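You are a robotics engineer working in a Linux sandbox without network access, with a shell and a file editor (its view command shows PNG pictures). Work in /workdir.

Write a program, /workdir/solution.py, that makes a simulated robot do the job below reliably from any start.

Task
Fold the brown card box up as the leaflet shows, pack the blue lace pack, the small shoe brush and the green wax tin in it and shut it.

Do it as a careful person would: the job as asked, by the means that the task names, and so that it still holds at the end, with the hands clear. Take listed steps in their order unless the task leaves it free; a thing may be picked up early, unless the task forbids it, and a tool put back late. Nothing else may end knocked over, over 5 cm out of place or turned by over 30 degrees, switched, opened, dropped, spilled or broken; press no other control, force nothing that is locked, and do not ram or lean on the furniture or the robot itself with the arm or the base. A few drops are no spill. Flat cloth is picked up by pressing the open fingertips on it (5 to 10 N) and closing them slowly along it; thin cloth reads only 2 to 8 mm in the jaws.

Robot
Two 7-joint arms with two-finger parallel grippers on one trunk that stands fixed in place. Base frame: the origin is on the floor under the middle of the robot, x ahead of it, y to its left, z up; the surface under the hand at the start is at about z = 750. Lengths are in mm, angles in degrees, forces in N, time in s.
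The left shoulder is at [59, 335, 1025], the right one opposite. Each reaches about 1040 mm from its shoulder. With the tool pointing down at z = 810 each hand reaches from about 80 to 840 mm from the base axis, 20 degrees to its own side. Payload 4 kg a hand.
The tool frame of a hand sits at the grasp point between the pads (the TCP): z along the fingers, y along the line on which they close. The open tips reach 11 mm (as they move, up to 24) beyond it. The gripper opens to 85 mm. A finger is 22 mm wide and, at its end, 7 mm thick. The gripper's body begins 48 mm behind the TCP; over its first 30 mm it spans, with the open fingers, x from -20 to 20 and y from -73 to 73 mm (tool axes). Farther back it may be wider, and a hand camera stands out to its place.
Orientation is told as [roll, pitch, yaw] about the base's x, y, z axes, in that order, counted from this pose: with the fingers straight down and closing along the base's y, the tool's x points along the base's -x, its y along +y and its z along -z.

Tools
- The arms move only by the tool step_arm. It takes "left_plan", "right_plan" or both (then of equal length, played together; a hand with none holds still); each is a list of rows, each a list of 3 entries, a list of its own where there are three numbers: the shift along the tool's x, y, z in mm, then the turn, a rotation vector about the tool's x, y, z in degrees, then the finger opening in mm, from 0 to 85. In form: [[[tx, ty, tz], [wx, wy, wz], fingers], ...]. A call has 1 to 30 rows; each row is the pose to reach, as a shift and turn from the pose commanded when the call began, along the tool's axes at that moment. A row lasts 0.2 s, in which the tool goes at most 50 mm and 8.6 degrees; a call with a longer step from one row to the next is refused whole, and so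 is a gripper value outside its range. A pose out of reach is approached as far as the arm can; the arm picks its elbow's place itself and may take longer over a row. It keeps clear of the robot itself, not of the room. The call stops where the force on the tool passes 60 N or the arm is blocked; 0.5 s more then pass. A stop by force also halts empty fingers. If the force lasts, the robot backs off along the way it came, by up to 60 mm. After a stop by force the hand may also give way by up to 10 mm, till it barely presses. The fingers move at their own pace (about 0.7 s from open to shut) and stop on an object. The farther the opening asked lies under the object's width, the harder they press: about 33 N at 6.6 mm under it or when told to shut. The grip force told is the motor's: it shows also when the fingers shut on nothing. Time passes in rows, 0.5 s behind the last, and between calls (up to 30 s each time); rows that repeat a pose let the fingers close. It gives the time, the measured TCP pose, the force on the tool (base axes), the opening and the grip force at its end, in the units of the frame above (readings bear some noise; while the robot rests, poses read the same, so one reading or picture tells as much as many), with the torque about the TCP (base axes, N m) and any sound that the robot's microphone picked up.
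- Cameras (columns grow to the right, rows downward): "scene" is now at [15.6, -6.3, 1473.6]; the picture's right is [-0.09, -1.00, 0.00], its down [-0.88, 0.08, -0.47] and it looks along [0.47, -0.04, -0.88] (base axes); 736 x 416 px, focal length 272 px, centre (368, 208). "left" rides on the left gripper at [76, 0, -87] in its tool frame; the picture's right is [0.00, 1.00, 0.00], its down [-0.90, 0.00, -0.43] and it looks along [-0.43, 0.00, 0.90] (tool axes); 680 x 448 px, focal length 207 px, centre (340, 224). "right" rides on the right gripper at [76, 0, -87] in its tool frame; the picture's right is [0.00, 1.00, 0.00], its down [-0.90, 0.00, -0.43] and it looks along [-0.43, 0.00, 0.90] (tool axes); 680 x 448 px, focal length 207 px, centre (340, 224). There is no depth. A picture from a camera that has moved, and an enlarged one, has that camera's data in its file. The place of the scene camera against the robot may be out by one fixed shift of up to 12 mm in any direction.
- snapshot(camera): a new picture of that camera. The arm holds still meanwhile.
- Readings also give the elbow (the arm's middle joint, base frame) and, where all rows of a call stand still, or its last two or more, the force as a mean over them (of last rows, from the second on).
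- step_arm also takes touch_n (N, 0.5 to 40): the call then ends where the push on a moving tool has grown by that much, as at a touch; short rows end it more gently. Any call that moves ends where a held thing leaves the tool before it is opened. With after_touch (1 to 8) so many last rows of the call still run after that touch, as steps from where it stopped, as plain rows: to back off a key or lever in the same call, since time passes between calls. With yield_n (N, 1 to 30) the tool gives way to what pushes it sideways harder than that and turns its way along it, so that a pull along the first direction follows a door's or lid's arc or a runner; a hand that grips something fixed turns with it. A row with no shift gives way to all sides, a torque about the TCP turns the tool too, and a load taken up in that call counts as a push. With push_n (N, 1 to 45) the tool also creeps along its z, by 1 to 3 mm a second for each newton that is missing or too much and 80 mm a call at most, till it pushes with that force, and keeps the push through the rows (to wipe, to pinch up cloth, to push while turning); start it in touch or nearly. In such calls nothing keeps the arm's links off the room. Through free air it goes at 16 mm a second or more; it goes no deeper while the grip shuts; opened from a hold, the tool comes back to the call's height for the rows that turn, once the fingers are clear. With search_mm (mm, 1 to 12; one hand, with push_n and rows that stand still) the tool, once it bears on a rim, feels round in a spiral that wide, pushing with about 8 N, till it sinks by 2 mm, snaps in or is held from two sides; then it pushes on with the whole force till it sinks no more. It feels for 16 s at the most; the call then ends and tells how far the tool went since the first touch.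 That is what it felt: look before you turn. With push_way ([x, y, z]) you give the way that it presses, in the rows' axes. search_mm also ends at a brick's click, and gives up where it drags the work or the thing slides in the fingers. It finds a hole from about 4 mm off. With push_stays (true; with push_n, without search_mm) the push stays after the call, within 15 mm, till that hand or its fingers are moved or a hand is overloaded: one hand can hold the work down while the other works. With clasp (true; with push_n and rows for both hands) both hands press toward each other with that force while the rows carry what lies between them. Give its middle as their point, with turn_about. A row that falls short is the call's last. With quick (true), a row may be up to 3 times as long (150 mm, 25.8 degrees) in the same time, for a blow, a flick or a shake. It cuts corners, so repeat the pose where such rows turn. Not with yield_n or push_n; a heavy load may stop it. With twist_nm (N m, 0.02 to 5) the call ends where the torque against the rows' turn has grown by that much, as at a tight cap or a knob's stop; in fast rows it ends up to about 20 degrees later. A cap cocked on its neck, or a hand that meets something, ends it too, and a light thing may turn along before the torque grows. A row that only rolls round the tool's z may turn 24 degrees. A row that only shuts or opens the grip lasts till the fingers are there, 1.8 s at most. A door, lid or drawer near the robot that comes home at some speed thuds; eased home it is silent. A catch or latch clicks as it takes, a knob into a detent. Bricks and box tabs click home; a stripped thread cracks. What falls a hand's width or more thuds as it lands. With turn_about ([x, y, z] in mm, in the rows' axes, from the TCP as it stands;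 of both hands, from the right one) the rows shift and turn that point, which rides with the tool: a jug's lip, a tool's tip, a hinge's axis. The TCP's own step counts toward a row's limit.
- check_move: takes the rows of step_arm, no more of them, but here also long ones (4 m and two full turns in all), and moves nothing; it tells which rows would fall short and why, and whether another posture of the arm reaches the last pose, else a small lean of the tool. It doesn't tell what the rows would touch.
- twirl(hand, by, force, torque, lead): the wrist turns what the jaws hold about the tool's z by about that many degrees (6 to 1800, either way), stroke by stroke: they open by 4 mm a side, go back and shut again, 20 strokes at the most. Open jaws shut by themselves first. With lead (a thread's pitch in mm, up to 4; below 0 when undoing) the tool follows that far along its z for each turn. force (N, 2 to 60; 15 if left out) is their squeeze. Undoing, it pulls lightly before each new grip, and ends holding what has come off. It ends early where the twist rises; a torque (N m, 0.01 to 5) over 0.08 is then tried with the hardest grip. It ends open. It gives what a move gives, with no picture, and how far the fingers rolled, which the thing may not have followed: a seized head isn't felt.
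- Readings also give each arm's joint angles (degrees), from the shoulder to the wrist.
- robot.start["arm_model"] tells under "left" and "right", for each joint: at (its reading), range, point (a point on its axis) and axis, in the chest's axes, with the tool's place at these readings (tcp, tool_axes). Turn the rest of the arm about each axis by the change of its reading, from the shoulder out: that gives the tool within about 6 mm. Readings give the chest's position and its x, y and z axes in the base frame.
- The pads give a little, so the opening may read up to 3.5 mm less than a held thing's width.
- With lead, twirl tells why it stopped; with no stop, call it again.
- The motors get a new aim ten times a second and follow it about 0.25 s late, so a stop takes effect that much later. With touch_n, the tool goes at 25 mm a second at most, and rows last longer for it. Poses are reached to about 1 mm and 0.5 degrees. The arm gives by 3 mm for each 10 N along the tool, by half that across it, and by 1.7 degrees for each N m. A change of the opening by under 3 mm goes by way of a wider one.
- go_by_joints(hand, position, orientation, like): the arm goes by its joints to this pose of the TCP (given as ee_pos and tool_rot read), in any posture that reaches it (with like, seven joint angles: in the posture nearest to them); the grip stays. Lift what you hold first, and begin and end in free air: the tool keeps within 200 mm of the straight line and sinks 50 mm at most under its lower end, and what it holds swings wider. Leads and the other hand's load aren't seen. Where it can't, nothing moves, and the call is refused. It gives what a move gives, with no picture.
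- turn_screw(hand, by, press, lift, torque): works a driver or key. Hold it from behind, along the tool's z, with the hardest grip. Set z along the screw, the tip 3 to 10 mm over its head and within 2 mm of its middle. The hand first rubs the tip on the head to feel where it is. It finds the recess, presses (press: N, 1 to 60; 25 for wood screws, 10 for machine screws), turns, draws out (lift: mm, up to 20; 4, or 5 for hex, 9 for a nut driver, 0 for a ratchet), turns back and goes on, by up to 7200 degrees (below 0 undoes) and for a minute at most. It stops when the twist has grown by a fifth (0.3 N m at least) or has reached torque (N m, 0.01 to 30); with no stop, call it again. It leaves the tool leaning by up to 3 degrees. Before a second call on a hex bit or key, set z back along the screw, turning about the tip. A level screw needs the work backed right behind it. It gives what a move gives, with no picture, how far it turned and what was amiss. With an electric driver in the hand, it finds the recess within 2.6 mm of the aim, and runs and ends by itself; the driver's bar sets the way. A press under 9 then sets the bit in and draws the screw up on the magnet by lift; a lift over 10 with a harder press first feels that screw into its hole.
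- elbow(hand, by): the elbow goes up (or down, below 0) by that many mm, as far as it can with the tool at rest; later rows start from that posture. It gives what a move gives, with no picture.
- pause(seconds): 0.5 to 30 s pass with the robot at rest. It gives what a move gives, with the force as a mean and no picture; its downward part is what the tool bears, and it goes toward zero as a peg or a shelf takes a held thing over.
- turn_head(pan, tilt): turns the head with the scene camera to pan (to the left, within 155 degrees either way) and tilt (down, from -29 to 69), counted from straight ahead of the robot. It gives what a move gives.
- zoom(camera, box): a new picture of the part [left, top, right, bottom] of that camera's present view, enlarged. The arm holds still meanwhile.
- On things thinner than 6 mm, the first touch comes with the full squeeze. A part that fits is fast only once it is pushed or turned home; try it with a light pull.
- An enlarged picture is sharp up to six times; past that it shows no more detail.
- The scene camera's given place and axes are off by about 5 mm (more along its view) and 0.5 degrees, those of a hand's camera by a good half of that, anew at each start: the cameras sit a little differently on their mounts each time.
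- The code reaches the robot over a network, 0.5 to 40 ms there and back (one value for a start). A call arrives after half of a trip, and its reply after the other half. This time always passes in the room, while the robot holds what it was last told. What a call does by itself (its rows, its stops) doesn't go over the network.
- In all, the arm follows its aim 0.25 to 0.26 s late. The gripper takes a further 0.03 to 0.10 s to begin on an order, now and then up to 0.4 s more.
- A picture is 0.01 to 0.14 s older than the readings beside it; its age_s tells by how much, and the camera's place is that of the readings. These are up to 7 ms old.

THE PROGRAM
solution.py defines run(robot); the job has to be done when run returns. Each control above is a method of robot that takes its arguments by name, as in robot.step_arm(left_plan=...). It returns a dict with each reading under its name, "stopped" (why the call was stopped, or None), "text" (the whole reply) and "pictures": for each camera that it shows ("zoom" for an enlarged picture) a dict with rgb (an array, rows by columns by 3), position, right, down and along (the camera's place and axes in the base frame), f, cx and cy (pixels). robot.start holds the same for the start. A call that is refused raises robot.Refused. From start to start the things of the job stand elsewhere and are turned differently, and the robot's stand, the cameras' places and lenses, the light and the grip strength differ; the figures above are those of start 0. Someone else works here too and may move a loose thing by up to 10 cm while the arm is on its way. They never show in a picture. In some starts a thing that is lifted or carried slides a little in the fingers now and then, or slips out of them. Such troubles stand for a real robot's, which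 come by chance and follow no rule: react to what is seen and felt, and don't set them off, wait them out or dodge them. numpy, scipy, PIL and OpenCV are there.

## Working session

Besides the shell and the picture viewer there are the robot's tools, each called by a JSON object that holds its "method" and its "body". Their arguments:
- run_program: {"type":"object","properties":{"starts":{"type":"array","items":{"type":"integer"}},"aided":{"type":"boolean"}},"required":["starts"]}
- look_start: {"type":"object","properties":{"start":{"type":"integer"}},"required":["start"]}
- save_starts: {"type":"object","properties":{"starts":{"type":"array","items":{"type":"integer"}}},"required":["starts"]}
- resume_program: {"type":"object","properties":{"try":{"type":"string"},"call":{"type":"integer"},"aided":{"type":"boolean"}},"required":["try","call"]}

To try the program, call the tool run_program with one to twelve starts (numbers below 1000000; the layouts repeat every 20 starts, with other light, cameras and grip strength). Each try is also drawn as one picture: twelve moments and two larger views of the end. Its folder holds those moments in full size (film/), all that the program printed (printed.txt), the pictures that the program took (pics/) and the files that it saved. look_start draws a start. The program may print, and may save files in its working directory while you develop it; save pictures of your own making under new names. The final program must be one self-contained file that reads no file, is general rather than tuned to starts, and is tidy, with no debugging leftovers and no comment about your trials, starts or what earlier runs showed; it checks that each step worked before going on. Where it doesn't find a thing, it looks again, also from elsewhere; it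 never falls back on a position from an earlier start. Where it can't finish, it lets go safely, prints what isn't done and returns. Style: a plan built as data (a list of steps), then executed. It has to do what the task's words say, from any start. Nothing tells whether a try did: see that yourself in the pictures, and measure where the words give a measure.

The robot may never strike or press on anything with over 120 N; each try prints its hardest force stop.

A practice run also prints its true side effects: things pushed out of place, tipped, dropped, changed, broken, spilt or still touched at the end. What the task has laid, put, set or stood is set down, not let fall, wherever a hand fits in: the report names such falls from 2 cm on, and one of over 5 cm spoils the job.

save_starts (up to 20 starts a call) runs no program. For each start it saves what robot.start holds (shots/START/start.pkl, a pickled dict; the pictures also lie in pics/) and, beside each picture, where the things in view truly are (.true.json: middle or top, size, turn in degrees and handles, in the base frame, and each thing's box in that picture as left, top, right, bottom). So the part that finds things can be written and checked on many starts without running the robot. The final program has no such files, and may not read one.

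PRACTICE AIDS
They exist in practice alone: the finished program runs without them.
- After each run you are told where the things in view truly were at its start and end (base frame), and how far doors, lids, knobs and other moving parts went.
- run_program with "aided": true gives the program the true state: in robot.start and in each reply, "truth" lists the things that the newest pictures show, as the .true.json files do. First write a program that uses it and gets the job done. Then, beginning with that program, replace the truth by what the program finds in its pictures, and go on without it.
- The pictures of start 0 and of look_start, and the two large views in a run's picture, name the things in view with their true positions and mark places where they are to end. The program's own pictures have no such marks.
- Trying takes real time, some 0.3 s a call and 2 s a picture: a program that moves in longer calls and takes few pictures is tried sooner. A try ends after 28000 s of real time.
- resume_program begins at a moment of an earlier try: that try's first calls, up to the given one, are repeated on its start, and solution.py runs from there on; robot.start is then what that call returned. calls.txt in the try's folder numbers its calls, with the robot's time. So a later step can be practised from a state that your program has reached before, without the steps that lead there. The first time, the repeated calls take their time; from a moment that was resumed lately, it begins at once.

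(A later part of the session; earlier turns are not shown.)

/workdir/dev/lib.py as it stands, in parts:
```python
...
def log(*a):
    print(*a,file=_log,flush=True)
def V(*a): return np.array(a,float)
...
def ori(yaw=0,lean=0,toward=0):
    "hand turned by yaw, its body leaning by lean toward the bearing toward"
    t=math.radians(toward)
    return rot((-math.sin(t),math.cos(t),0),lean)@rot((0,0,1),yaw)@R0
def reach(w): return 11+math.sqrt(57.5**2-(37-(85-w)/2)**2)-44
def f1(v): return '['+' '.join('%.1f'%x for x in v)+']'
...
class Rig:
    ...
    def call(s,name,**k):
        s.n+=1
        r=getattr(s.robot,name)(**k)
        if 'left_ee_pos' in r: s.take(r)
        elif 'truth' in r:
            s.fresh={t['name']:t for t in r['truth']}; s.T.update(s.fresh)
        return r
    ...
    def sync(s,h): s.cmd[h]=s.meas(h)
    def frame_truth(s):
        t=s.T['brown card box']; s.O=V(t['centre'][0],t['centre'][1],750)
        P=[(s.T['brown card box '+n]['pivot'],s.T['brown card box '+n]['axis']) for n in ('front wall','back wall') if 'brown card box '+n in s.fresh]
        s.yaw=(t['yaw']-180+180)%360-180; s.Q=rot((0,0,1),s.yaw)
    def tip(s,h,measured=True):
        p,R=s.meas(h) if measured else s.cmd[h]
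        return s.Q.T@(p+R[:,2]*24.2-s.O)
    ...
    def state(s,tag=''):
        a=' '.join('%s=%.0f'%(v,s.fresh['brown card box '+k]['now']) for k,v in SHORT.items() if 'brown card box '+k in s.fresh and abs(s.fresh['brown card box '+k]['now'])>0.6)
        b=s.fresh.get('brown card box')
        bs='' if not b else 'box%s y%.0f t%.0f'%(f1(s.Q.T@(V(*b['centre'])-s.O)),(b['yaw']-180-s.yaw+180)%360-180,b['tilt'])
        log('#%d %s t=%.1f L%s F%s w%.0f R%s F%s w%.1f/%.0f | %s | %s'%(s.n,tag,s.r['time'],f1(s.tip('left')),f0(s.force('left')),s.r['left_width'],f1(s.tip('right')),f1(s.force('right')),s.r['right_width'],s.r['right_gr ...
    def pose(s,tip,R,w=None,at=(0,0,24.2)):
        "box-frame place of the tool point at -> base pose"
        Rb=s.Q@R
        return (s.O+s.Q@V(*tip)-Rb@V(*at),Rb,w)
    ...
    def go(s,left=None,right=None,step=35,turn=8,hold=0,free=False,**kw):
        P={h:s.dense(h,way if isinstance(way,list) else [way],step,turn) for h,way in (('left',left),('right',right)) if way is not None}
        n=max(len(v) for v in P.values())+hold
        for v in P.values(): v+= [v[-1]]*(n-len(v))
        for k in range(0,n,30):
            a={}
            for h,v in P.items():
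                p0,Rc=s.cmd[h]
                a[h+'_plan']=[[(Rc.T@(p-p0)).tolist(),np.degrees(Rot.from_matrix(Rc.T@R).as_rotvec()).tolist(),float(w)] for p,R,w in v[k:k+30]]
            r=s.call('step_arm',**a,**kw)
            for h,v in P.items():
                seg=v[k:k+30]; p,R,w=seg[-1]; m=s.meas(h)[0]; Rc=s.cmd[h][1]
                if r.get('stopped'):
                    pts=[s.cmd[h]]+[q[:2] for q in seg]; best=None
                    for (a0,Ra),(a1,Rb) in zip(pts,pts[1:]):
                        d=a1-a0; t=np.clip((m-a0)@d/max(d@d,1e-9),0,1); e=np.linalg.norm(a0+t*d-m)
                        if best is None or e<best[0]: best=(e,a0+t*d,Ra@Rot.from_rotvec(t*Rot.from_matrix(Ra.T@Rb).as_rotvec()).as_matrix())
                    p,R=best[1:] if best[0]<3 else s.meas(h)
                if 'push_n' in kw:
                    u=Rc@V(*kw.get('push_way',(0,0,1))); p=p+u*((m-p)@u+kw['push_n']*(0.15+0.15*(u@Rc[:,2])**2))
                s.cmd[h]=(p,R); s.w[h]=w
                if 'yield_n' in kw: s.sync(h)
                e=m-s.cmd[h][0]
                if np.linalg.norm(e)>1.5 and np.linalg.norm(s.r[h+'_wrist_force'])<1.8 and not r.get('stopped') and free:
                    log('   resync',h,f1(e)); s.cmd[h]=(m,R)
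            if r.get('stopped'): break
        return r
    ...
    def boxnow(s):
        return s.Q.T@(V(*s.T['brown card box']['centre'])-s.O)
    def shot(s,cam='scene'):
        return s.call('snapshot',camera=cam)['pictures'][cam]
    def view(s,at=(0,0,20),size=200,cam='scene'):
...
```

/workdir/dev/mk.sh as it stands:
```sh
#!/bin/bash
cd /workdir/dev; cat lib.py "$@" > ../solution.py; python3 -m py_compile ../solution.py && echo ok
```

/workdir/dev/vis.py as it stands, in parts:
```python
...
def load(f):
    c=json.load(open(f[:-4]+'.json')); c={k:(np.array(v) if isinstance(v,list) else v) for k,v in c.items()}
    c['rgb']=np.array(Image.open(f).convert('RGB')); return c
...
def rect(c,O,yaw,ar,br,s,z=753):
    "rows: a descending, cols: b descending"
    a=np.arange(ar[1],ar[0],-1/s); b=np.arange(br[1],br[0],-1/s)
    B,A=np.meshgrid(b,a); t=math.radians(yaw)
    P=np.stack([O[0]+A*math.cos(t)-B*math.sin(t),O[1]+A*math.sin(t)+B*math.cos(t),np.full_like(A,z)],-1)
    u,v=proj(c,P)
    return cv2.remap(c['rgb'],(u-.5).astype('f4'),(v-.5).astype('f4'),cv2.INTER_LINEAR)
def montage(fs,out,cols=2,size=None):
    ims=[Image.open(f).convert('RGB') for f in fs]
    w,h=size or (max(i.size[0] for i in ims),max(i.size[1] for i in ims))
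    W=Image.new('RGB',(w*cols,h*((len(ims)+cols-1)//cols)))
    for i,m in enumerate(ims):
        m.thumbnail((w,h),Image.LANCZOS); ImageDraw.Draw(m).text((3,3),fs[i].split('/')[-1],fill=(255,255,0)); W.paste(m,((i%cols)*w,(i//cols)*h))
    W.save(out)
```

```bash
cd /workdir/runs; d=$(ls -d * | tail -1); cat $d/log.txt
```

```text
#0 start t=0.0 L[-85.1 402.2 227.6] F[-0 0 -0] w85 R[39.9 -40.9 238.7] F[-0.1 0.8 0.6] w85.1/0 |  | box[0.0 0.0 1.0] y0 t0
   stopped: row 5 (right hand): the force on the tool changed
#3 touch t=5.9 L[-85.1 402.2 227.6] F[-0 0 0] w85 R[-113.3 -0.3 -0.7] F[0.4 -0.5 0.9] w45.1/0 |  | box[0.0 0.0 1.0] y0 t0
#4 press t=7.7 L[-85.3 402.2 227.8] F[0 -1 0] w85 R[-114.0 -0.3 -1.6] F[-2.8 -4.6 22.2] w47.1/6 |  | box[0.0 0.0 1.0] y0 t0
#5 pinch t=9.4 L[-85.5 402.2 227.8] F[0 -0 0] w85 R[-115.3 0.6 -0.6] F[-5.5 -4.4 25.8] w40.0/11 |  | box[-1.2 0.8 1.0] y0 t0
#7 lean3 t=10.9 L[-85.4 402.2 227.9] F[-0 -1 -0] w85 R[-114.2 0.8 1.5] F[-5.6 -1.6 21.7] w40.0/10 | SN=5 | box[-0.2 1.0 1.0] y0 t0
#8 lean8 t=12.2 L[-85.4 402.2 227.9] F[0 0 -1] w85 R[-113.6 1.1 4.0] F[-3.8 -2.3 21.6] w40.4/12 | SN=9 | box[0.0 0.0 1.0] y0 t0
   stopped: row 4 (right hand): the held thing left the tool;
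#9 lean15 t=13.5 L[-85.3 402.3 227.7] F[-1 -1 0] w85 R[-110.0 1.0 4.8] F[-0.4 -0.7 0.3] w41.7/0 |  | box[1.0 0.2 1.0] y0 t0
#10 lean22 t=15.2 L[-85.1 402.2 227.7] F[-0 -1 -1] w85 R[-109.8 0.5 3.4] F[1.8 0.7 3.0] w39.4/1 |  | box[-5.9 -1.1 1.0] y0 t0
#11 lean30 t=16.7 L[-85.1 402.2 227.7] F[0 -0 0] w85 R[-110.5 -0.1 7.1] F[0.0 -0.1 3.0] w38.5/0 |  | box[-6.9 -1.3 1.0] y0 t0
#12 lean38 t=18.2 L[-85.1 402.2 227.7] F[-0 0 -1] w85 R[-108.5 -0.2 10.3] F[-0.6 -0.3 2.9] w38.5/0 |  | box[-5.9 -1.1 1.0] y0 t0
#13 lean45 t=19.8 L[-85.1 402.2 227.7] F[1 0 1] w85 R[-106.8 -0.0 13.4] F[-0.5 1.0 3.2] w37.2/0 |  | box[-5.9 -1.1 1.0] y0 t0
#16 open t=21.1 L[-85.2 402.3 227.7] F[-1 -0 -1] w85 R[-108.5 0.3 15.2] F[-2.9 0.2 7.4] w60.9/0 |  | box[1.2 -0.8 1.0] y-1 t0
#17 up t=22.4 L[-85.1 402.2 227.6] F[0 -0 -0] w85 R[-109.7 0.1 74.1] F[-0.1 -0.2 -0.8] w60.4/0 |  | box[2.2 -0.6 2.0] y-1 t0
```

```bash
cd /workdir/dev; python3 - <<'E'
from vis import *
W=Image.new('RGB',(390*4,240*5))
for s in range(20):
    c=load(f'/workdir/shots/{s}/pics/000_scene.png')
    im=rect(c,(0,0),0,(100,900),(-750,550),0.3,750).astype(float); im=np.clip(im*110/np.median(im[...,1]),0,255).astype('u1')
    I=Image.fromarray(im); d=ImageDraw.Draw(I)
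    for x in range(200,900,100): d.line([(0,(900-x)*.3),(8,(900-x)*.3)],fill='yellow'); d.text((10,(900-x)*.3-5),str(x),fill='yellow')
    d.line([(550*.3,230),(550*.3,240)],fill='yellow'); d.text((360,2),str(s),fill='red')
    W.paste(I,((s%4)*390,(s//4)*240))
W.save('/workdir/tmp/a.png')
E
```

```text
(no output)
```

View /workdir/tmp/a.png

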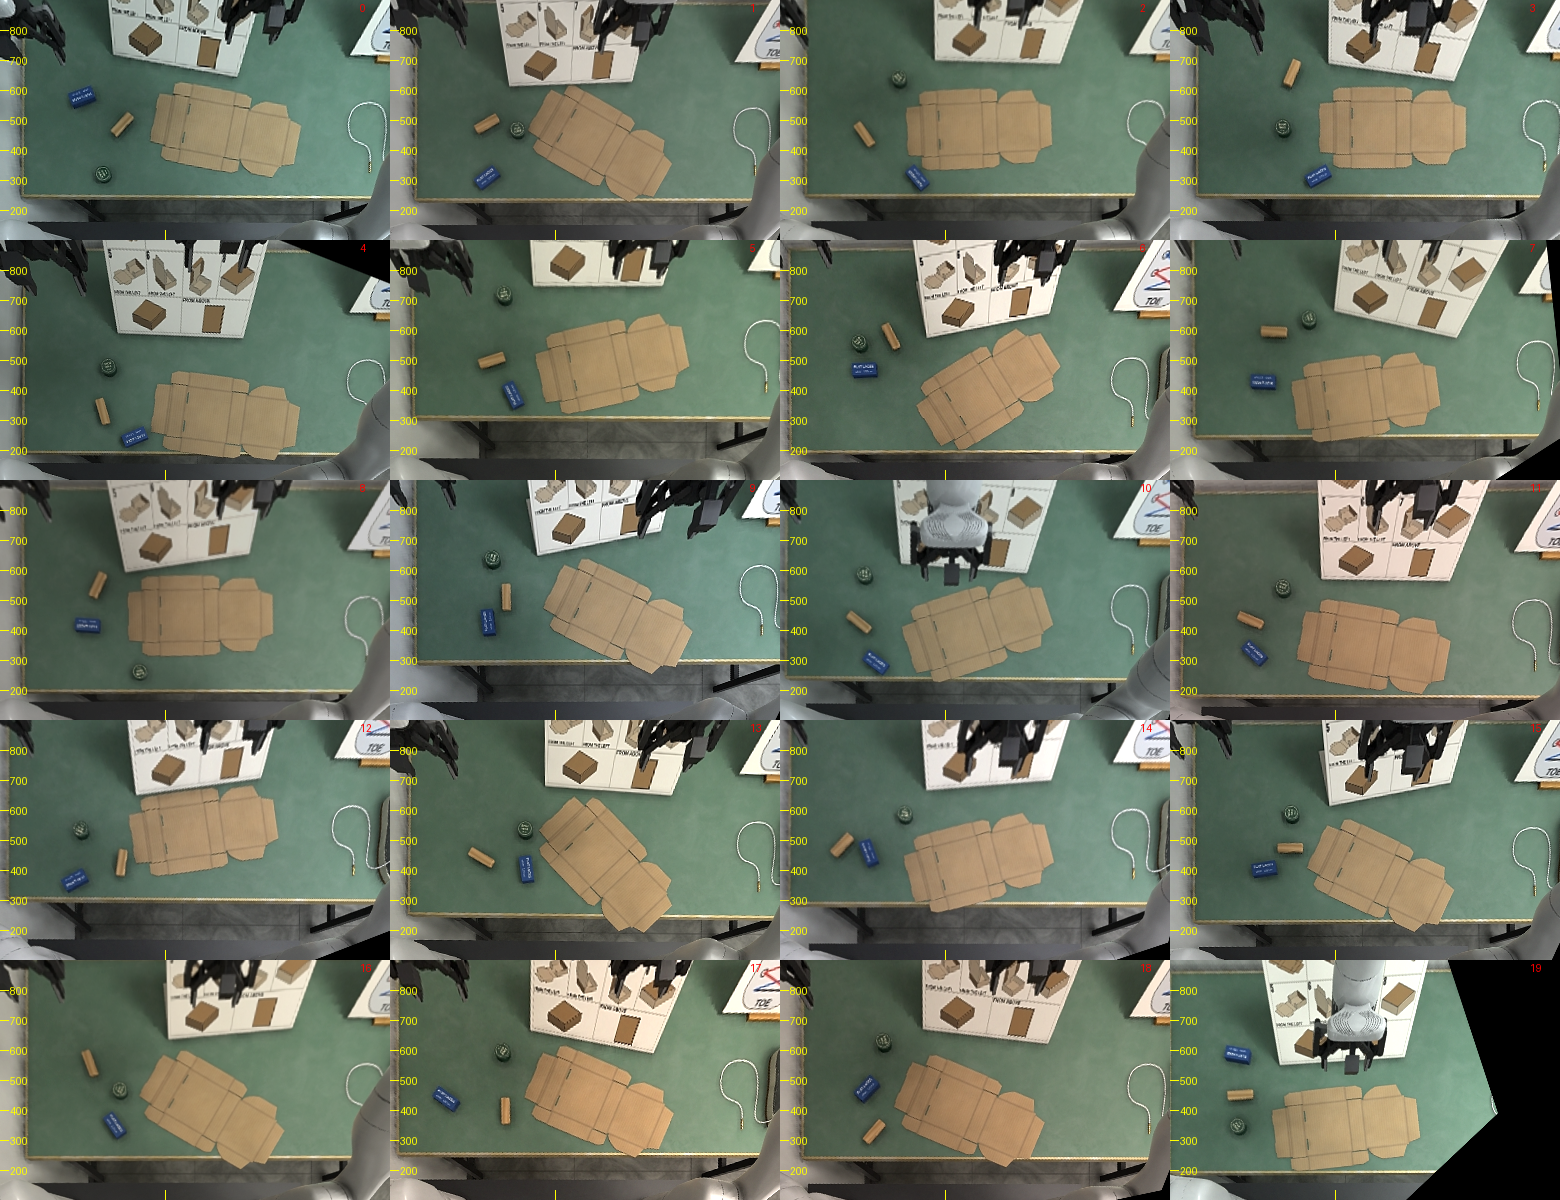

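```bash
cd /workdir/dev; cat > e1.py <<'E'
def run(robot):
    g=Rig(robot); g.frame_truth(); g.state('start')
    def H(z): return g.pose((20,-20,z),ori(0,20,0)@np.eye(3),85,at=(0,0,11))
    def H(z): return g.pose((20,-10,z),ori(90,25,90),70,at=(-11,0,reach(70)))
    g.go(left=H(120),right=g.pose((-100,-250,200),ori(0),0)); g.go(left=H(12))
    g.go(left=H(-5),touch_n=5,step=3); g.state('touch')
    g.go(left=H(-3),hold=1); g.state('press')
    g.O=V(352,-120,750); g.Q=np.eye(3); g.yaw=0
    g.go(left=H(-3),step=15,turn=3,hold=1); g.state('dragged')
    g.go(left=H(-7),hold=1)
    g.shot('scene')
    da=g.boxnow()[0]
    RR=ori(-90,40,200)
    at=(0,6.5,24.2)
    g.go(right=[g.pose((-170,-20,60),RR,at=at),g.pose((-150,-20,-8),RR,at=at),g.pose((-124,-20,-8),RR,at=at)],hold=1); g.state('under')
    def pt(t): t=math.radians(t); return g.pose((da-86.5-38*math.cos(t)-1.5*math.sin(t),-20,1.5+38*math.sin(t)-1.5*math.cos(t)),RR,at=at)
    g.view((-50,0,20),300)
    for th in (10,20,30,45,60,90,110,130,150):
        way=[pt(t) for t in list(range(max(0,th-60),th,10))+[th]]
        g.go(right=way,hold=3); g.state('in %d'%th)
        if th>=30: g.go(right=way[::-1],hold=2); g.state('   back')
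    g.view((-50,0,20),300)
    g.call('pause',seconds=10); g.state('10s')
E
./mk.sh e1.py
```

```text
ok
```

{"method": "run_program", "body": {"starts": [0], "aided": true}}

```text
start 0: the program ran to its end; ended at 58 s after 28 calls; force stops 0; side effects: kit box is still touched; picture: runs/008_start0/film.png
truly, at the start (base frame, mm): brown card box middle [478.0, -141.0, 751.0], turned 169.0 degrees; blue lace pack middle [572.0, 273.0, 759.0], turned 110.0 degrees; brown card box inside top [478.0, -143.0, 753.0], turned 169.0 degrees; small shoe brush middle [479.0, 139.0, 760.0], turned -42.0 degrees; green wax tin middle [315.0, 201.0, 760.0], turned 30.0 degrees; brown card box back wall middle [460.0, -240.0, 751.0], turned to -0.0 degrees (shut 90.0, open 0.0); brown card box left side middle [587.0, -162.0, 751.0], turned to 0.0 degrees (shut 90.0, open 0.0); brown card box left back ear middle [568.0, -260.0, 751.0], turned to 0.0 degrees (shut 90.0, open 0.0); brown card box front wall middle [497.0, -42.0, 751.0], turned to -0.0 degrees (shut 90.0, open 0.0); brown card box right side middle [370.0, -120.0, 751.0], turned to 0.0 degrees (shut 90.0, open 0.0); brown card box left front ear middle [606.0, -61.0, 751.0], turned to -0.0 degrees (shut 90.0, open 0.0); brown card box lid middle [442.0, -334.0, 751.0], turned to 0.0 degrees (shut 90.0, open 0.0); brown card box right back ear middle [351.0, -219.0, 751.0], turned to 0.0 degrees (shut 90.0, open 0.0); brown card box left lid wing middle [540.0, -355.0, 751.0], turned to 0.0 degrees (shut 90.0, open 0.0); brown card box wall top middle [502.0, -15.0, 751.0], turned to -0.0 degrees (shut 90.0, open 0.0); brown card box inner wall middle [507.0, 11.0, 751.0], turned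 to 0.0 degrees (shut 90.0, open 0.0)
truly, at the end (base frame, mm): brown card box middle [399.0, -127.0, 751.0], turned 179.0 degrees; blue lace pack middle [572.0, 273.0, 759.0], turned 110.0 degrees; brown card box inside top [399.0, -128.0, 753.0], turned 179.0 degrees; small shoe brush middle [479.0, 139.0, 760.0], turned -42.0 degrees; green wax tin middle [315.0, 201.0, 760.0], turned 30.0 degrees; brown card box right side middle [289.0, -125.0, 752.0], turned to 0.2 degrees (shut 90.0, open 0.0); brown card box back wall middle [398.0, -227.0, 751.0], turned to 0.0 degrees (shut 90.0, open 0.0); brown card box front wall middle [401.0, -26.0, 752.0], turned to 0.0 degrees (shut 90.0, open 0.0); brown card box right back ear middle [287.0, -225.0, 752.0], turned to 0.2 degrees (shut 90.0, open 0.0); brown card box left side middle [510.0, -129.0, 752.0], turned to 0.2 degrees (shut 90.0, open 0.0); brown card box wall top middle [402.0, 1.0, 752.0], turned to 0.0 degrees (shut 90.0, open 0.0); brown card box right front ear middle [291.0, -22.0, 752.0], turned to 0.1 degrees (shut 90.0, open 0.0); brown card box left back ear middle [508.0, -229.0, 752.0], turned to 0.2 degrees (shut 90.0, open 0.0); brown card box inner wall middle [402.0, 28.0, 752.0], turned to 0.0 degrees (shut 90.0, open 0.0); brown card box left front ear middle [512.0, -26.0, 752.0], turned to -0.0 degrees (shut 90.0, open 0.0); brown card box lid middle [396.0, -323.0, 752.0], turned to -0.0 degrees (shut 90.0, open 0.0)
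truly, parts that move: brown card box back wall turns from 90 (shut) to 0 (open) degrees: -0 at the start, -0 to -0 on the way, 0 at the end; brown card box left side turns from 90 (shut) to 0 (open) degrees: 0 at the start, 0 to 0.2 on the way, 0.2 at the end; brown card box left back ear turns from 90 (shut) to 0 (open) degrees: 0 at the start, 0 to 0.2 on the way, 0.2 at the end; brown card box front wall turns from 90 (shut) to 0 (open) degrees: -0 at the start, -0 to 0.1 on the way, 0 at the end; brown card box right side turns from 90 (shut) to 0 (open) degrees: 0 at the start, 0 to 0.2 on the way, 0.2 at the end; brown card box left front ear turns from 90 (shut) to 0 (open) degrees: -0 at the start, -0 to -0 on the way, -0 at the end; brown card box lid turns from 90 (shut) to 0 (open) degrees: 0 at the start, 0 to 0 on the way, -0 at the end; brown card box right back ear turns from 90 (shut) to 0 (open) degrees: 0 at the start, 0 to 0.2 on the way, 0.2 at the end
```

```bash
cd /workdir/runs; d=$(ls -d * | tail -1); cat $d/log.txt
```

```text
#0 start t=0.0 L[-85.1 402.2 227.6] F[-0 0 -0] w85 R[39.9 -40.9 238.7] F[-0.1 0.8 0.6] w85.1/0 |  | box[0.0 0.0 1.0] y0 t0
   stopped: row 6 (left hand): the force on the tool changed 
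#3 touch t=6.2 L[20.4 -22.6 0.4] F[-1 0 2] w70 R[-99.7 -250.1 199.9] F[-1.3 -0.1 0.9] w0.0/25 |  | box[0.0 0.0 1.0] y0 t0
#4 press t=7.2 L[20.8 -23.0 -0.1] F[-1 2 9] w71 R[-99.8 -250.1 200.0] F[-0.1 -0.2 0.4] w0.0/25 |  | box[0.0 0.0 1.0] y0 t0
#5 dragged t=9.7 L[24.4 -25.4 -0.5] F[3 -1 8] w71 R[-19.6 -247.5 199.9] F[0.5 -0.4 0.2] w0.0/26 |  | box[48.0 -7.0 1.0] y-1 t0
#8 under t=12.2 L[24.4 -25.4 -0.7] F[1 1 15] w71 R[-79.7 -157.9 144.3] F[0.0 -0.9 0.0] w0.0/25 |  | box[48.0 -7.0 1.0] y-1 t0
#11 in 10 t=14.0 L[24.4 -25.4 -0.7] F[1 2 15] w71 R[-46.5 -121.1 141.8] F[-0.3 0.1 -0.3] w0.0/25 |  | box[48.0 -7.0 1.0] y-1 t0
#12 in 20 t=15.7 L[24.4 -25.4 -0.7] F[1 1 15] w71 R[-45.7 -116.6 146.1] F[-0.5 0.8 0.5] w0.0/25 |  | box[48.0 -7.0 1.0] y-1 t0
#13 in 30 t=17.6 L[24.4 -25.4 -0.7] F[2 1 15] w71 R[-43.8 -112.0 150.6] F[0.0 -0.5 0.4] w0.0/25 |  | box[48.0 -7.0 1.0] y-1 t0
#14    back t=19.3 L[24.4 -25.4 -0.7] F[1 1 14] w71 R[-47.9 -123.1 135.5] F[-0.2 -1.1 0.7] w0.0/25 |  | box[48.0 -7.0 1.0] y-1 t0
#15 in 45 t=21.6 L[24.4 -25.4 -0.7] F[0 1 14] w71 R[-38.8 -105.2 156.5] F[-0.6 0.4 1.1] w0.0/26 |  | box[48.0 -7.0 1.0] y-1 t0
#16    back t=23.8 L[24.3 -25.4 -0.7] F[2 2 14] w71 R[-47.6 -122.4 135.1] F[1.2 -0.2 -0.3] w0.0/25 |  | box[48.0 -7.0 1.0] y-1 t0
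#17 in 60 t=26.3 L[24.3 -25.4 -0.7] F[1 0 15] w71 R[-33.5 -96.6 159.9] F[-0.5 0.4 -0.8] w0.0/25 |  | box[48.0 -7.0 1.0] y-1 t0
#18    back t=28.6 L[24.3 -25.4 -0.7] F[1 -0 14] w71 R[-47.5 -122.8 135.2] F[-0.5 -0.1 -0.2] w0.0/25 |  | box[48.0 -7.0 1.0] y-1 t0
#19 in 90 t=31.1 L[24.3 -25.4 -0.7] F[1 1 15] w71 R[-20.6 -82.6 157.6] F[0.5 -0.2 -0.3] w0.0/25 |  | box[48.0 -7.0 1.0] y-1 t0
#20    back t=33.4 L[24.3 -25.4 -0.7] F[2 1 15] w71 R[-43.7 -112.4 151.0] F[-0.4 0.3 -0.7] w0.0/25 |  | box[48.0 -7.0 1.0] y-1 t0
#21 in 110 t=36.0 L[24.3 -25.4 -0.7] F[1 0 15] w71 R[-11.4 -74.7 151.9] F[-0.2 0.3 0.4] w0.0/26 |  | box[48.0 -7.0 1.0] y-1 t0
#22    back t=38.3 L[24.3 -25.4 -0.7] F[0 -0 14] w71 R[-37.2 -102.6 158.1] F[-0.7 0.4 0.1] w0.0/25 |  | box[48.0 -7.0 1.0] y-1 t0
#23 in 130 t=40.8 L[24.3 -25.4 -0.7] F[2 1 14] w71 R[-4.5 -70.2 142.4] F[0.1 0.3 -0.5] w0.0/25 |  | box[48.0 -7.0 1.0] y-1 t0
#24    back t=43.1 L[24.3 -25.5 -0.7] F[1 1 15] w71 R[-29.3 -92.3 160.1] F[0.4 -0.8 -1.0] w0.0/25 |  | box[48.0 -7.0 1.0] y-1 t0
#25 in 150 t=45.6 L[24.2 -25.5 -0.7] F[1 0 14] w71 R[0.9 -68.5 130.0] F[-0.3 -0.2 -0.3] w0.0/25 |  | box[47.0 -7.0 1.0] y-1 t0
#26    back t=48.0 L[24.3 -25.5 -0.7] F[1 0 14] w71 R[-20.4 -82.3 158.3] F[0.3 -0.3 0.4] w0.0/25 |  | box[47.0 -7.0 1.0] y-1 t0
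#28 10s t=58.5 L[24.2 -25.5 -0.7] F[1 0 15] w71 R[-20.4 -82.2 158.3] F[0.0 0.7 0.1] w0.0/25 |  | box[47.0 -7.0 1.0] y-1 t0
```

```bash
cd /workdir/dev; ls ../runs/008_start0/film ../runs/008_start0/pics | tr '\n' ' '; python3 -c "
from vis import *
f=sorted(glob.glob('../runs/008_start0/film/*'))
montage([f[1],f[2],f[4],f[-1]],'../tmp/a.png')"
```

```text
../runs/008_start0/film: 00_0s.png 01_6s.png 02_11s.png 03_12s.png 04_18s.png 05_24s.png 06_24s.png 07_31s.png 08_38s.png 09_46s.png 10_58s.png 11_58s.png  ../runs/008_start0/pics: 000_left.json 000_left.png 000_right.json 000_right.png 000_scene.json 000_scene.png 008_scene.json 008_scene.png 010_scene.json 010_scene.png 011_zoom.json 011_zoom.png 033_zoom.json 033_zoom.png 
```

View /workdir/tmp/a.png

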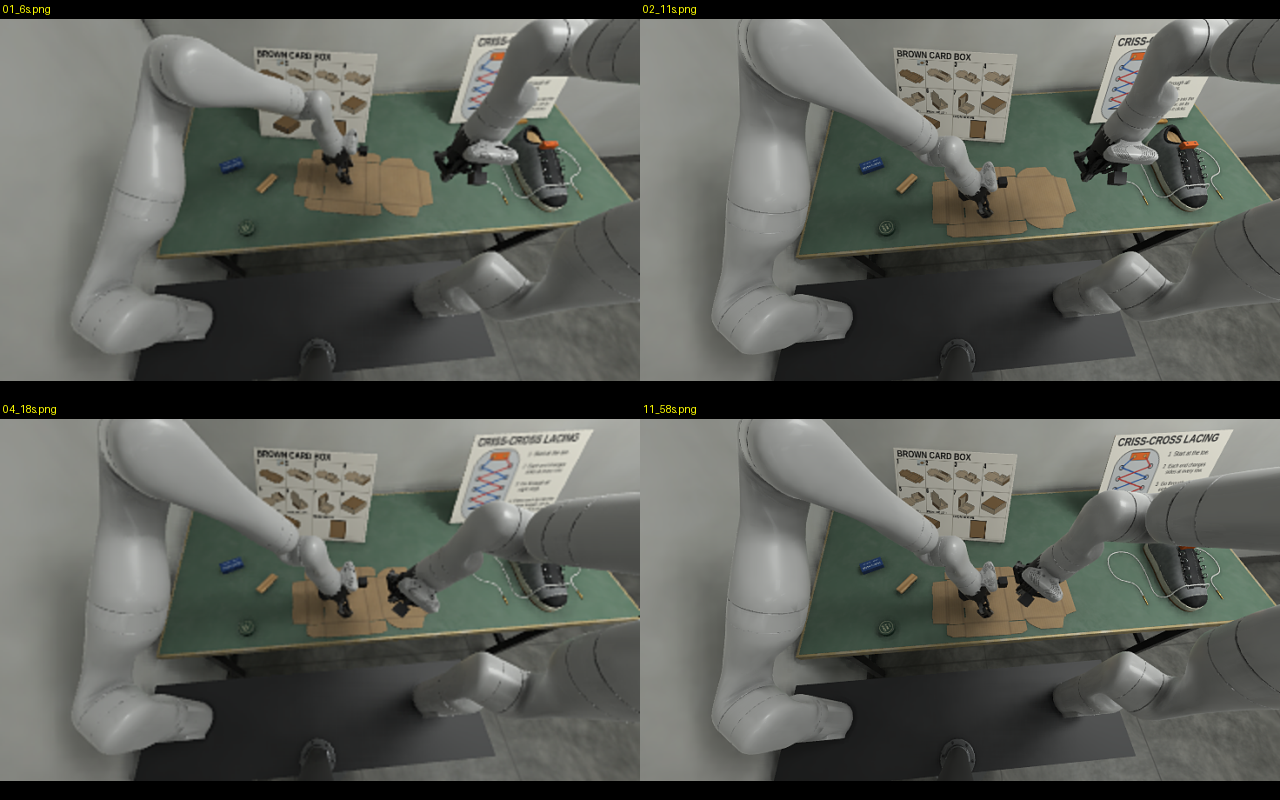

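```bash
cd /workdir/dev; python3 - <<'E'
s=open('lib.py').read()
s=s.replace("""                if np.linalg.norm(e)>1.5 and""","""                if np.linalg.norm(e)>14 and np.linalg.norm(s.r[h+'_wrist_force'])<10:
                    log('   !! short',h,f1(e),s.r[h+'_joint angles'],[l for l in r['text'].split('\\n') if not l.startswith(('left_','right_','chest','head','time'))]); s.sync(h)
                elif np.linalg.norm(e)>1.5 and""")
open('lib.py','w').write(s)
E
cat > e1.py <<'E'
def run(robot):
    g=Rig(robot); g.frame_truth(); g.state('start')
    def H(z): return g.pose((30,-10,z),ori(90,20,70),70,at=(-11,0,reach(70)))
    g.go(left=H(120),right=g.pose((-100,-200,200),ori(0),0)); g.go(left=H(12))
    g.go(left=H(-5),touch_n=5,step=3); g.state('touch')
    dn=g.way('left',(0,0,-1))
    g.go(left=H(2),hold=1,push_n=15,push_way=dn); g.state('press')
    z=(g.cmd['left'][0]-H(0)[0])[2]
    g.O=V(352,-100,750); g.Q=np.eye(3); g.yaw=0
    g.go(left=H(z),step=8,turn=2,hold=1,push_n=15,push_way=dn); g.state('dragged')
    g.go(left=g.cmd['left']+(70,),hold=2,push_n=35,push_way=dn,push_stays=True); g.state('hold')
    g.shot('scene')
    da=g.boxnow()[0]
    RR=ori(0,0,180)
    at=(-11,0,24.2)
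    def P(a,z): return g.pose((da+a,-10,z),RR,at=at)
    g.go(right=[P(-150,80),P(-145,-15)],hold=1); g.state('beside'); log(g.r['right_joint angles'])
    g.view((-50,0,20),300)
    g.go(right=P(-125,-15),touch_n=4,step=2); g.state('edge')
    a0=g.tip('right')[0]+11-da
    for a,z in ((2,-15),(3,-10),(4,-5),(5,0),(7,5),(10,8),(14,11),(19,14)):
        g.go(right=P(a0+a,z),step=2,hold=1); g.state('rise')
    def pt(t):
        t=math.radians(t)
        return P(-86.5-48*math.cos(t)-1.5*math.sin(t),14) if t<1.2 else P(-86.5-38*math.cos(t)-1.5*math.sin(t),1.5+38*math.sin(t)-1.5*math.cos(t))
    for th in (60,90,110,130,150):
        way=[pt(t) for t in list(range(max(60,th-50),th,10))+[th]]
        g.go(right=way,hold=3,step=8); g.state('in %d'%th)
        g.go(right=way[::-1]+[P(-140,14)],hold=2); g.state('   back')
    g.view((-50,0,20),300)
    g.call('pause',seconds=10); g.state('10s')
E
./mk.sh e1.py
```

```text
ok
```

{"method": "run_program", "body": {"starts": [0], "aided": true}}

```text
start 0: the program ran to its end; ended at 66 s after 31 calls; force stops 0; side effects: kit box is still touched; picture: runs/009_start0/film.png
truly, at the start (base frame, mm): brown card box middle [478.0, -141.0, 751.0], turned 169.0 degrees; blue lace pack middle [572.0, 273.0, 759.0], turned 110.0 degrees; brown card box inside top [478.0, -143.0, 753.0], turned 169.0 degrees; small shoe brush middle [479.0, 139.0, 760.0], turned -42.0 degrees; green wax tin middle [315.0, 201.0, 760.0], turned 30.0 degrees; brown card box back wall middle [460.0, -240.0, 751.0], turned to -0.0 degrees (shut 90.0, open 0.0); brown card box left side middle [587.0, -162.0, 751.0], turned to 0.0 degrees (shut 90.0, open 0.0); brown card box left back ear middle [568.0, -260.0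, 751.0], turned to 0.0 degrees (shut 90.0, open 0.0); brown card box front wall middle [497.0, -42.0, 751.0], turned to -0.0 degrees (shut 90.0, open 0.0); brown card box right side middle [370.0, -120.0, 751.0], turned to 0.0 degrees (shut 90.0, open 0.0); brown card box left front ear middle [606.0, -61.0, 751.0], turned to -0.0 degrees (shut 90.0, open 0.0); brown card box lid middle [442.0, -334.0, 751.0], turned to 0.0 degrees (shut 90.0, open 0.0); brown card box right back ear middle [351.0, -219.0, 751.0], turned to 0.0 degrees (shut 90.0, open 0.0); brown card box left lid wing middle [540.0, -355.0, 751.0], turned to 0.0 degrees (shut 90.0, open 0.0); brown card box wall top middle [502.0, -15.0, 751.0], turned to -0.0 degrees (shut 90.0, open 0.0); brown card box inner wall middle [507.0, 11.0, 751.0], turned to 0.0 degrees (shut 90.0, open 0.0)
truly, at the end (base frame, mm): brown card box middle [393.0, -105.0, 751.0], turned 177.0 degrees; blue lace pack middle [572.0, 273.0, 759.0], turned 110.0 degrees; brown card box inside top [393.0, -107.0, 753.0], turned 177.0 degrees; small shoe brush middle [479.0, 139.0, 760.0], turned -42.0 degrees; green wax tin middle [315.0, 201.0, 760.0], turned 30.0 degrees; brown card box right side middle [283.0, -100.0, 752.0], turned to 1.2 degrees (shut 90.0, open 0.0); brown card box back wall middle [388.0, -206.0, 751.0], turned to 0.1 degrees (shut 90.0, open 0.0); brown card box right back ear middle [278.0, -200.0, 752.0], turned to 0.2 degrees (shut 90.0, open 0.0); brown card box left side middle [504.0, -110.0, 752.0], turned to 0.3 degrees (shut 90.0, open 0.0); brown card box front wall middle [398.0, -4.0, 752.0], turned to 0.5 degrees (shut 90.0, open 0.0); brown card box right front ear middle [287.0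, 3.0, 752.0], turned to 0.1 degrees (shut 90.0, open 0.0); brown card box left back ear middle [499.0, -210.0, 752.0], turned to 0.2 degrees (shut 90.0, open 0.0); brown card box wall top middle [399.0, 23.0, 752.0], turned to 0.0 degrees (shut 90.0, open 0.0); brown card box left front ear middle [508.0, -8.0, 752.0], turned to -0.0 degrees (shut 90.0, open 0.0); brown card box inner wall middle [400.0, 50.0, 752.0], turned to 0.0 degrees (shut 90.0, open 0.0); brown card box lid middle [384.0, -301.0, 752.0], turned to -0.1 degrees (shut 90.0, open 0.0)
truly, parts that move: brown card box back wall turns from 90 (shut) to 0 (open) degrees: -0 at the start, -0 to 0.1 on the way, 0.1 at the end; brown card box left side turns from 90 (shut) to 0 (open) degrees: 0 at the start, 0 to 0.3 on the way, 0.3 at the end; brown card box left back ear turns from 90 (shut) to 0 (open) degrees: 0 at the start, 0 to 0.2 on the way, 0.2 at the end; brown card box front wall turns from 90 (shut) to 0 (open) degrees: -0 at the start, -0 to 0.5 on the way, 0.5 at the end; brown card box right side turns from 90 (shut) to 0 (open) degrees: 0 at the start, 0 to 15.9 on the way, 1.2 at the end; brown card box left front ear turns from 90 (shut) to 0 (open) degrees: -0 at the start, -0 to -0 on the way, -0 at the end; brown card box lid turns from 90 (shut) to 0 (open) degrees: 0 at the start, -0.1 to 0 on the way, -0.1 at the end; brown card box right back ear turns from 90 (shut) to 0 (open) degrees: 0 at the start, 0 to 0.2 on the way, 0.2 at the end
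```

```bash
cd /workdir/runs; d=$(ls -d * | tail -1); cat $d/log.txt
```

```text
#0 start t=0.0 L[-85.1 402.2 227.6] F[-0 0 -0] w85 R[39.9 -40.9 238.7] F[-0.1 0.8 0.6] w85.1/0 |  | box[0.0 0.0 1.0] y0 t0
   stopped: row 6 (left hand): the force on the tool changed 
#3 touch t=6.3 L[30.4 -22.9 3.1] F[-2 -0 2] w70 R[-100.1 -199.5 200.4] F[-1.2 -0.0 0.9] w0.0/25 |  | box[1.0 0.2 1.0] y0 t0
#4 press t=7.2 L[34.7 -23.8 -0.4] F[3 -0 9] w72 R[-100.1 -199.6 200.4] F[-0.7 0.2 0.1] w0.0/25 |  | box[1.0 0.2 1.0] y0 t0
#5 dragged t=12.3 L[30.9 -25.0 -18.7] F[-0 -2 10] w76 R[-10.5 -217.7 200.4] F[-0.7 0.4 -0.5] w0.0/26 |  | box[29.0 -4.0 1.0] y-2 t0
#6 hold t=13.9 L[31.9 -27.0 -25.7] F[-5 1 24] w82 R[-10.7 -217.8 200.5] F[-0.9 -0.3 0.3] w0.0/25 |  | box[29.0 -4.0 1.0] y-2 t0
#8 beside t=16.9 L[31.0 -28.0 -28.6] F[-10 3 33] w86 R[-127.8 -9.9 -13.0] F[0.8 -0.2 0.4] w0.0/25 |  | box[29.0 -4.0 1.0] y-2 t0
[35.0, 35.1, -23.6, 137.8, 54.5, 16.2, 71.8]
   stopped: row 8 (right hand): the force on the tool changed
#11 edge t=19.0 L[30.9 -28.2 -28.9] F[-10 3 32] w87 R[-118.1 -9.6 -14.2] F[-1.7 0.7 0.0] w0.0/26 |  | box[29.0 -4.0 1.0] y-3 t0
#12 rise t=19.9 L[30.9 -28.0 -29.2] F[-11 5 35] w88 R[-118.1 -9.7 -14.2] F[-5.2 0.6 0.9] w0.0/25 |  | box[29.0 -4.0 1.0] y-3 t0
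#13 rise t=21.2 L[30.9 -28.1 -29.1] F[-11 5 35] w88 R[-118.2 -9.7 -10.1] F[-5.1 -0.1 0.0] w0.0/25 |  | box[29.0 -4.0 1.0] y-3 t0
#14 rise t=22.6 L[31.0 -28.1 -29.1] F[-11 5 35] w88 R[-118.0 -9.9 -5.5] F[-7.6 0.3 -0.2] w0.0/25 |  | box[30.0 -4.0 1.0] y-3 t0
#15 rise t=23.9 L[31.2 -28.1 -29.1] F[-10 5 34] w88 R[-117.8 -10.0 -1.2] F[-9.5 0.0 -0.4] w0.0/25 |  | box[30.0 -4.0 1.0] y-3 t0
#16 rise t=25.2 L[33.8 -28.8 -29.1] F[-6 3 34] w88 R[-113.3 -10.1 5.3] F[-4.7 -1.3 0.5] w0.0/23 | SN=6 | box[32.0 -4.0 1.0] y-3 t0
#17 rise t=26.5 L[34.8 -29.0 -29.3] F[-4 2 32] w87 R[-111.8 -10.3 8.3] F[-6.9 0.2 -2.3] w0.0/23 | SN=9 | box[33.0 -5.0 1.0] y-3 t0
#18 rise t=27.8 L[36.7 -29.1 -29.1] F[-2 2 34] w88 R[-109.2 -10.1 10.9] F[-9.5 -1.2 -2.3] w0.0/23 | SN=12 | box[35.0 -5.0 1.0] y-3 t0
#19 rise t=29.2 L[39.3 -29.3 -29.1] F[1 0 35] w88 R[-105.8 -10.7 13.9] F[-13.5 0.5 -2.1] w0.0/23 | SN=16 | box[38.0 -5.0 1.0] y-3 t0
#20 in 60 t=30.5 L[42.5 -29.7 -29.4] F[3 0 34] w88 R[-102.4 -10.8 13.7] F[-16.7 -0.3 2.2] w0.0/23 | SN=15 | box[41.0 -5.0 1.0] y-3 t0
#21    back t=31.8 L[42.6 -29.7 -29.4] F[3 -0 35] w88 R[-121.2 -9.6 16.0] F[0.1 -0.3 1.2] w0.0/26 | SN=1 | box[41.0 -5.0 1.0] y-3 t0
#22 in 90 t=34.9 L[42.6 -29.7 -29.4] F[4 -0 35] w88 R[-69.9 -9.6 40.9] F[-0.8 -0.3 0.1] w0.0/25 | SN=1 | box[41.0 -5.0 1.0] y-3 t0
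#23    back t=36.8 L[42.6 -29.7 -29.4] F[3 0 34] w88 R[-122.0 -9.6 15.4] F[-0.4 0.7 0.1] w0.0/25 | SN=1 | box[41.0 -5.0 1.0] y-3 t0
#24 in 110 t=40.4 L[42.5 -29.7 -29.4] F[3 0 35] w88 R[-57.1 -8.9 38.9] F[-1.5 0.0 -0.1] w0.0/25 | SN=1 | box[41.0 -5.0 1.0] y-3 t0
#25    back t=42.7 L[42.5 -29.7 -29.4] F[3 0 36] w88 R[-121.7 -9.3 15.3] F[0.6 0.6 -0.6] w0.0/24 | SN=1 | box[41.0 -5.0 1.0] y-3 t0
#26 in 130 t=46.2 L[42.3 -29.7 -29.2] F[2 -1 36] w88 R[-45.1 -9.4 32.6] F[-3.0 -0.8 0.7] w0.0/26 | SN=1 | box[41.0 -5.0 1.0] y-3 t0
#27    back t=48.7 L[42.3 -29.7 -29.3] F[2 0 34] w88 R[-122.0 -9.9 15.3] F[-0.5 -0.7 0.2] w0.0/25 | SN=1 | box[41.0 -5.0 1.0] y-3 t0
#28 in 150 t=52.4 L[41.4 -29.0 -28.3] F[3 1 36] w87 R[-39.4 -9.2 25.6] F[-11.7 0.6 5.3] w0.0/25 | SN=1 | box[41.0 -5.0 1.0] y-3 t0
#29    back t=55.0 L[42.3 -29.8 -29.2] F[3 1 35] w88 R[-120.9 -10.0 15.8] F[0.1 -0.3 0.1] w0.0/26 | SN=1 | box[41.0 -5.0 1.0] y-3 t0
#31 10s t=65.5 L[42.3 -29.8 -29.3] F[2 1 35] w88 R[-121.2 -9.9 15.9] F[-0.3 0.4 1.2] w0.0/25 | SN=1 | box[41.0 -5.0 1.0] y-3 t0
```

```bash
cd /workdir/dev; python3 -c "
from vis import *
f=sorted(glob.glob('../runs/009_start0/pics/*zoom.png'))
montage(f,'../tmp/a.png')"
```

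```text
(no output)
```

View /workdir/tmp/a.png

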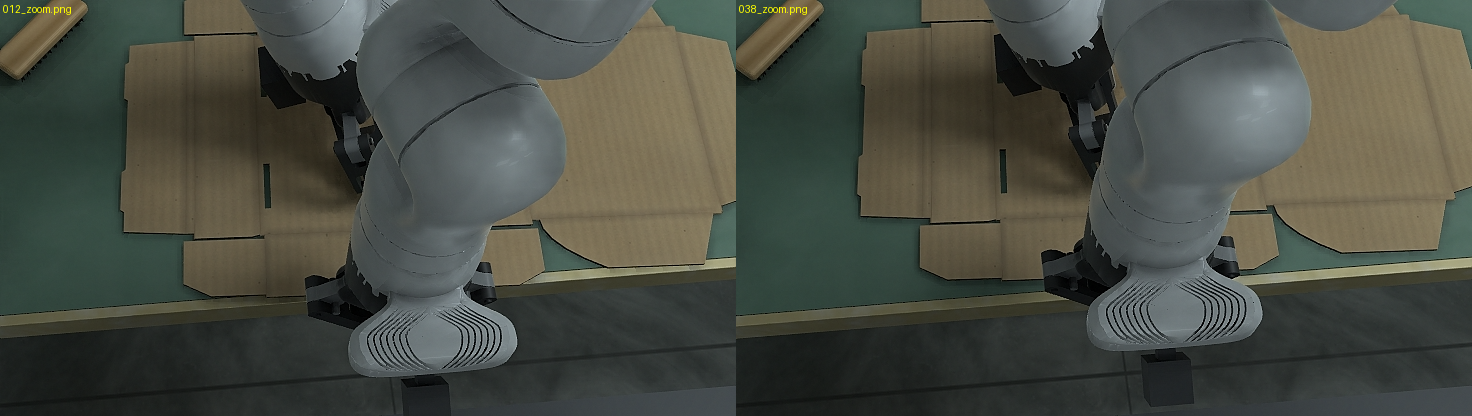

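```bash
cd /workdir/dev; pip list 2>/dev/null | tr -s ' ' | tr '\n' ';'; cat > e1.py <<'E'
def run(robot):
    g=Rig(robot); g.frame_truth(); g.state('start')
    L=lambda z: g.pose((0,30,z),ori(45),0); R=lambda z: g.pose((0,-200,z),ori(-45),0)
    g.go(left=L(120),right=R(120)); g.go(left=L(8),right=R(8))
    g.go(left=L(0),right=R(0),step=3,hold=1); g.state('press')
    g.O=V(330,-80,750); g.Q=np.eye(3); g.yaw=0
    g.go(left=L(0),right=R(0),step=10,turn=2,hold=1); g.state('dragged')
    g.go(left=L(50),right=R(50),hold=1); g.shot('scene'); g.frame_truth(); g.state('up'); log(g.O,g.yaw)
    RL=ori(90); RR=ori(-90,40,0)
    at=(0,-6.5,24.2)
    g.go(left=g.pose((-126,-30,12),RL),right=g.pose((160,-30,70),RR,at=at))
    g.go(left=g.pose((-126,-30,-4),RL),right=g.pose((150,-30,13),RR,at=at),step=5,hold=1); g.state('seesaw')
    log(g.T['brown card box left side']['centre']); g.view((0,0,20),300)
    g.go(right=g.pose((122,-30,13),RR,at=at),hold=1); g.state('under')
    RL=ori(90,20,150)
    g.go(left=[g.pose((-126,-30,40),ori(90)),g.pose((0,-30,35),RL)],hold=1); g.state('let go')
    g.go(left=g.pose((0,-30,8),RL),step=5,hold=1); g.state('down')
    g.go(left=g.pose((0,-30,-3),RL),step=5,hold=1); g.state('hold')
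    da=g.boxnow()[0]
    def pt(t): t=math.radians(t); return g.pose((da+86.5+38*math.cos(t)+1.5*math.sin(t),-30,max(13,1.5+38*math.sin(t)-1.5*math.cos(t))),RR,at=at)
    for th in (20,30,45,60,90,110,130,150):
        way=[pt(t) for t in list(range(max(10,th-60),th,10))+[th]]
        g.go(right=way,hold=3); g.state('in %d'%th)
        if th>=45: g.go(right=way[::-1],hold=2); g.state('   back')
    g.view((0,0,20),300)
    g.call('pause',seconds=10); g.state('10s')
E
./mk.sh e1.py
```

```text
ok
```

{"method": "run_program", "body": {"starts": [0], "aided": true}}

```text
start 0: the program ran to its end; ended at 64 s after 30 calls; force stops 0; side effects: kit box is still touched; picture: runs/010_start0/film.png
truly, at the start (base frame, mm): brown card box middle [478.0, -141.0, 751.0], turned 169.0 degrees; blue lace pack middle [572.0, 273.0, 759.0], turned 110.0 degrees; brown card box inside top [478.0, -143.0, 753.0], turned 169.0 degrees; small shoe brush middle [479.0, 139.0, 760.0], turned -42.0 degrees; green wax tin middle [315.0, 201.0, 760.0], turned 30.0 degrees; brown card box back wall middle [460.0, -240.0, 751.0], turned to -0.0 degrees (shut 90.0, open 0.0); brown card box left side middle [587.0, -162.0, 751.0], turned to 0.0 degrees (shut 90.0, open 0.0); brown card box left back ear middle [568.0, -260.0, 751.0], turned to 0.0 degrees (shut 90.0, open 0.0); brown card box front wall middle [497.0, -42.0, 751.0], turned to -0.0 degrees (shut 90.0, open 0.0); brown card box right side middle [370.0, -120.0, 751.0], turned to 0.0 degrees (shut 90.0, open 0.0); brown card box left front ear middle [606.0, -61.0, 751.0], turned to -0.0 degrees (shut 90.0, open 0.0); brown card box lid middle [442.0, -334.0, 751.0], turned to 0.0 degrees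 (shut 90.0, open 0.0); brown card box right back ear middle [351.0, -219.0, 751.0], turned to 0.0 degrees (shut 90.0, open 0.0); brown card box left lid wing middle [540.0, -355.0, 751.0], turned to 0.0 degrees (shut 90.0, open 0.0); brown card box wall top middle [502.0, -15.0, 751.0], turned to -0.0 degrees (shut 90.0, open 0.0); brown card box inner wall middle [507.0, 11.0, 751.0], turned to 0.0 degrees (shut 90.0, open 0.0)
truly, at the end (base frame, mm): brown card box middle [393.0, -101.0, 751.0], turned 171.0 degrees; blue lace pack middle [572.0, 273.0, 759.0], turned 110.0 degrees; brown card box inside top [393.0, -102.0, 753.0], turned 171.0 degrees; small shoe brush middle [479.0, 139.0, 760.0], turned -42.0 degrees; green wax tin middle [315.0, 201.0, 760.0], turned 30.0 degrees; brown card box left side middle [503.0, -118.0, 752.0], turned to 0.1 degrees (shut 90.0, open 0.0); brown card box back wall middle [378.0, -200.0, 751.0], turned to 0.0 degrees (shut 90.0, open 0.0); brown card box left back ear middle [487.0, -217.0, 752.0], turned to 0.2 degrees (shut 90.0, open 0.0); brown card box right side middle [284.0, -83.0, 752.0], turned to 0.0 degrees (shut 90.0, open 0.0); brown card box front wall middle [409.0, -1.0, 752.0], turned to 0.0 degrees (shut 90.0, open 0.0); brown card box right back ear middle [269.0, -182.0, 752.0], turned to 0.1 degrees (shut 90.0, open 0.0); brown card box left front ear middle [519.0, -17.0, 752.0], turned to 0.0 degrees (shut 90.0, open 0.0); brown card box wall top middle [413.0, 26.0, 752.0], turned to 0.0 degrees (shut 90.0, open 0.0); brown card box right front ear middle [300.0, 18.0, 752.0], turned to 0.1 degrees (shut 90.0, open 0.0); brown card box lid middle [363.0, -295.0, 751.0], turned to -0.0 degrees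 (shut 90.0, open 0.0); brown card box left lid wing middle [461.0, -313.0, 752.0], turned to 0.2 degrees (shut 90.0, open 0.0)
truly, parts that move: brown card box back wall turns from 90 (shut) to 0 (open) degrees: -0 at the start, -0 to -0 on the way, 0 at the end; brown card box left side turns from 90 (shut) to 0 (open) degrees: 0 at the start, 0 to 0.1 on the way, 0.1 at the end; brown card box left back ear turns from 90 (shut) to 0 (open) degrees: 0 at the start, 0 to 0.2 on the way, 0.2 at the end; brown card box front wall turns from 90 (shut) to 0 (open) degrees: -0 at the start, -0 to -0 on the way, 0 at the end; brown card box right side turns from 90 (shut) to 0 (open) degrees: 0 at the start, 0 to 0.2 on the way, 0 at the end; brown card box left front ear turns from 90 (shut) to 0 (open) degrees: -0 at the start, -0 to 0.1 on the way, 0 at the end; brown card box lid turns from 90 (shut) to 0 (open) degrees: 0 at the start, 0 to 0 on the way, -0 at the end; brown card box right back ear turns from 90 (shut) to 0 (open) degrees: 0 at the start, 0 to 0.1 on the way, 0.1 at the end
```

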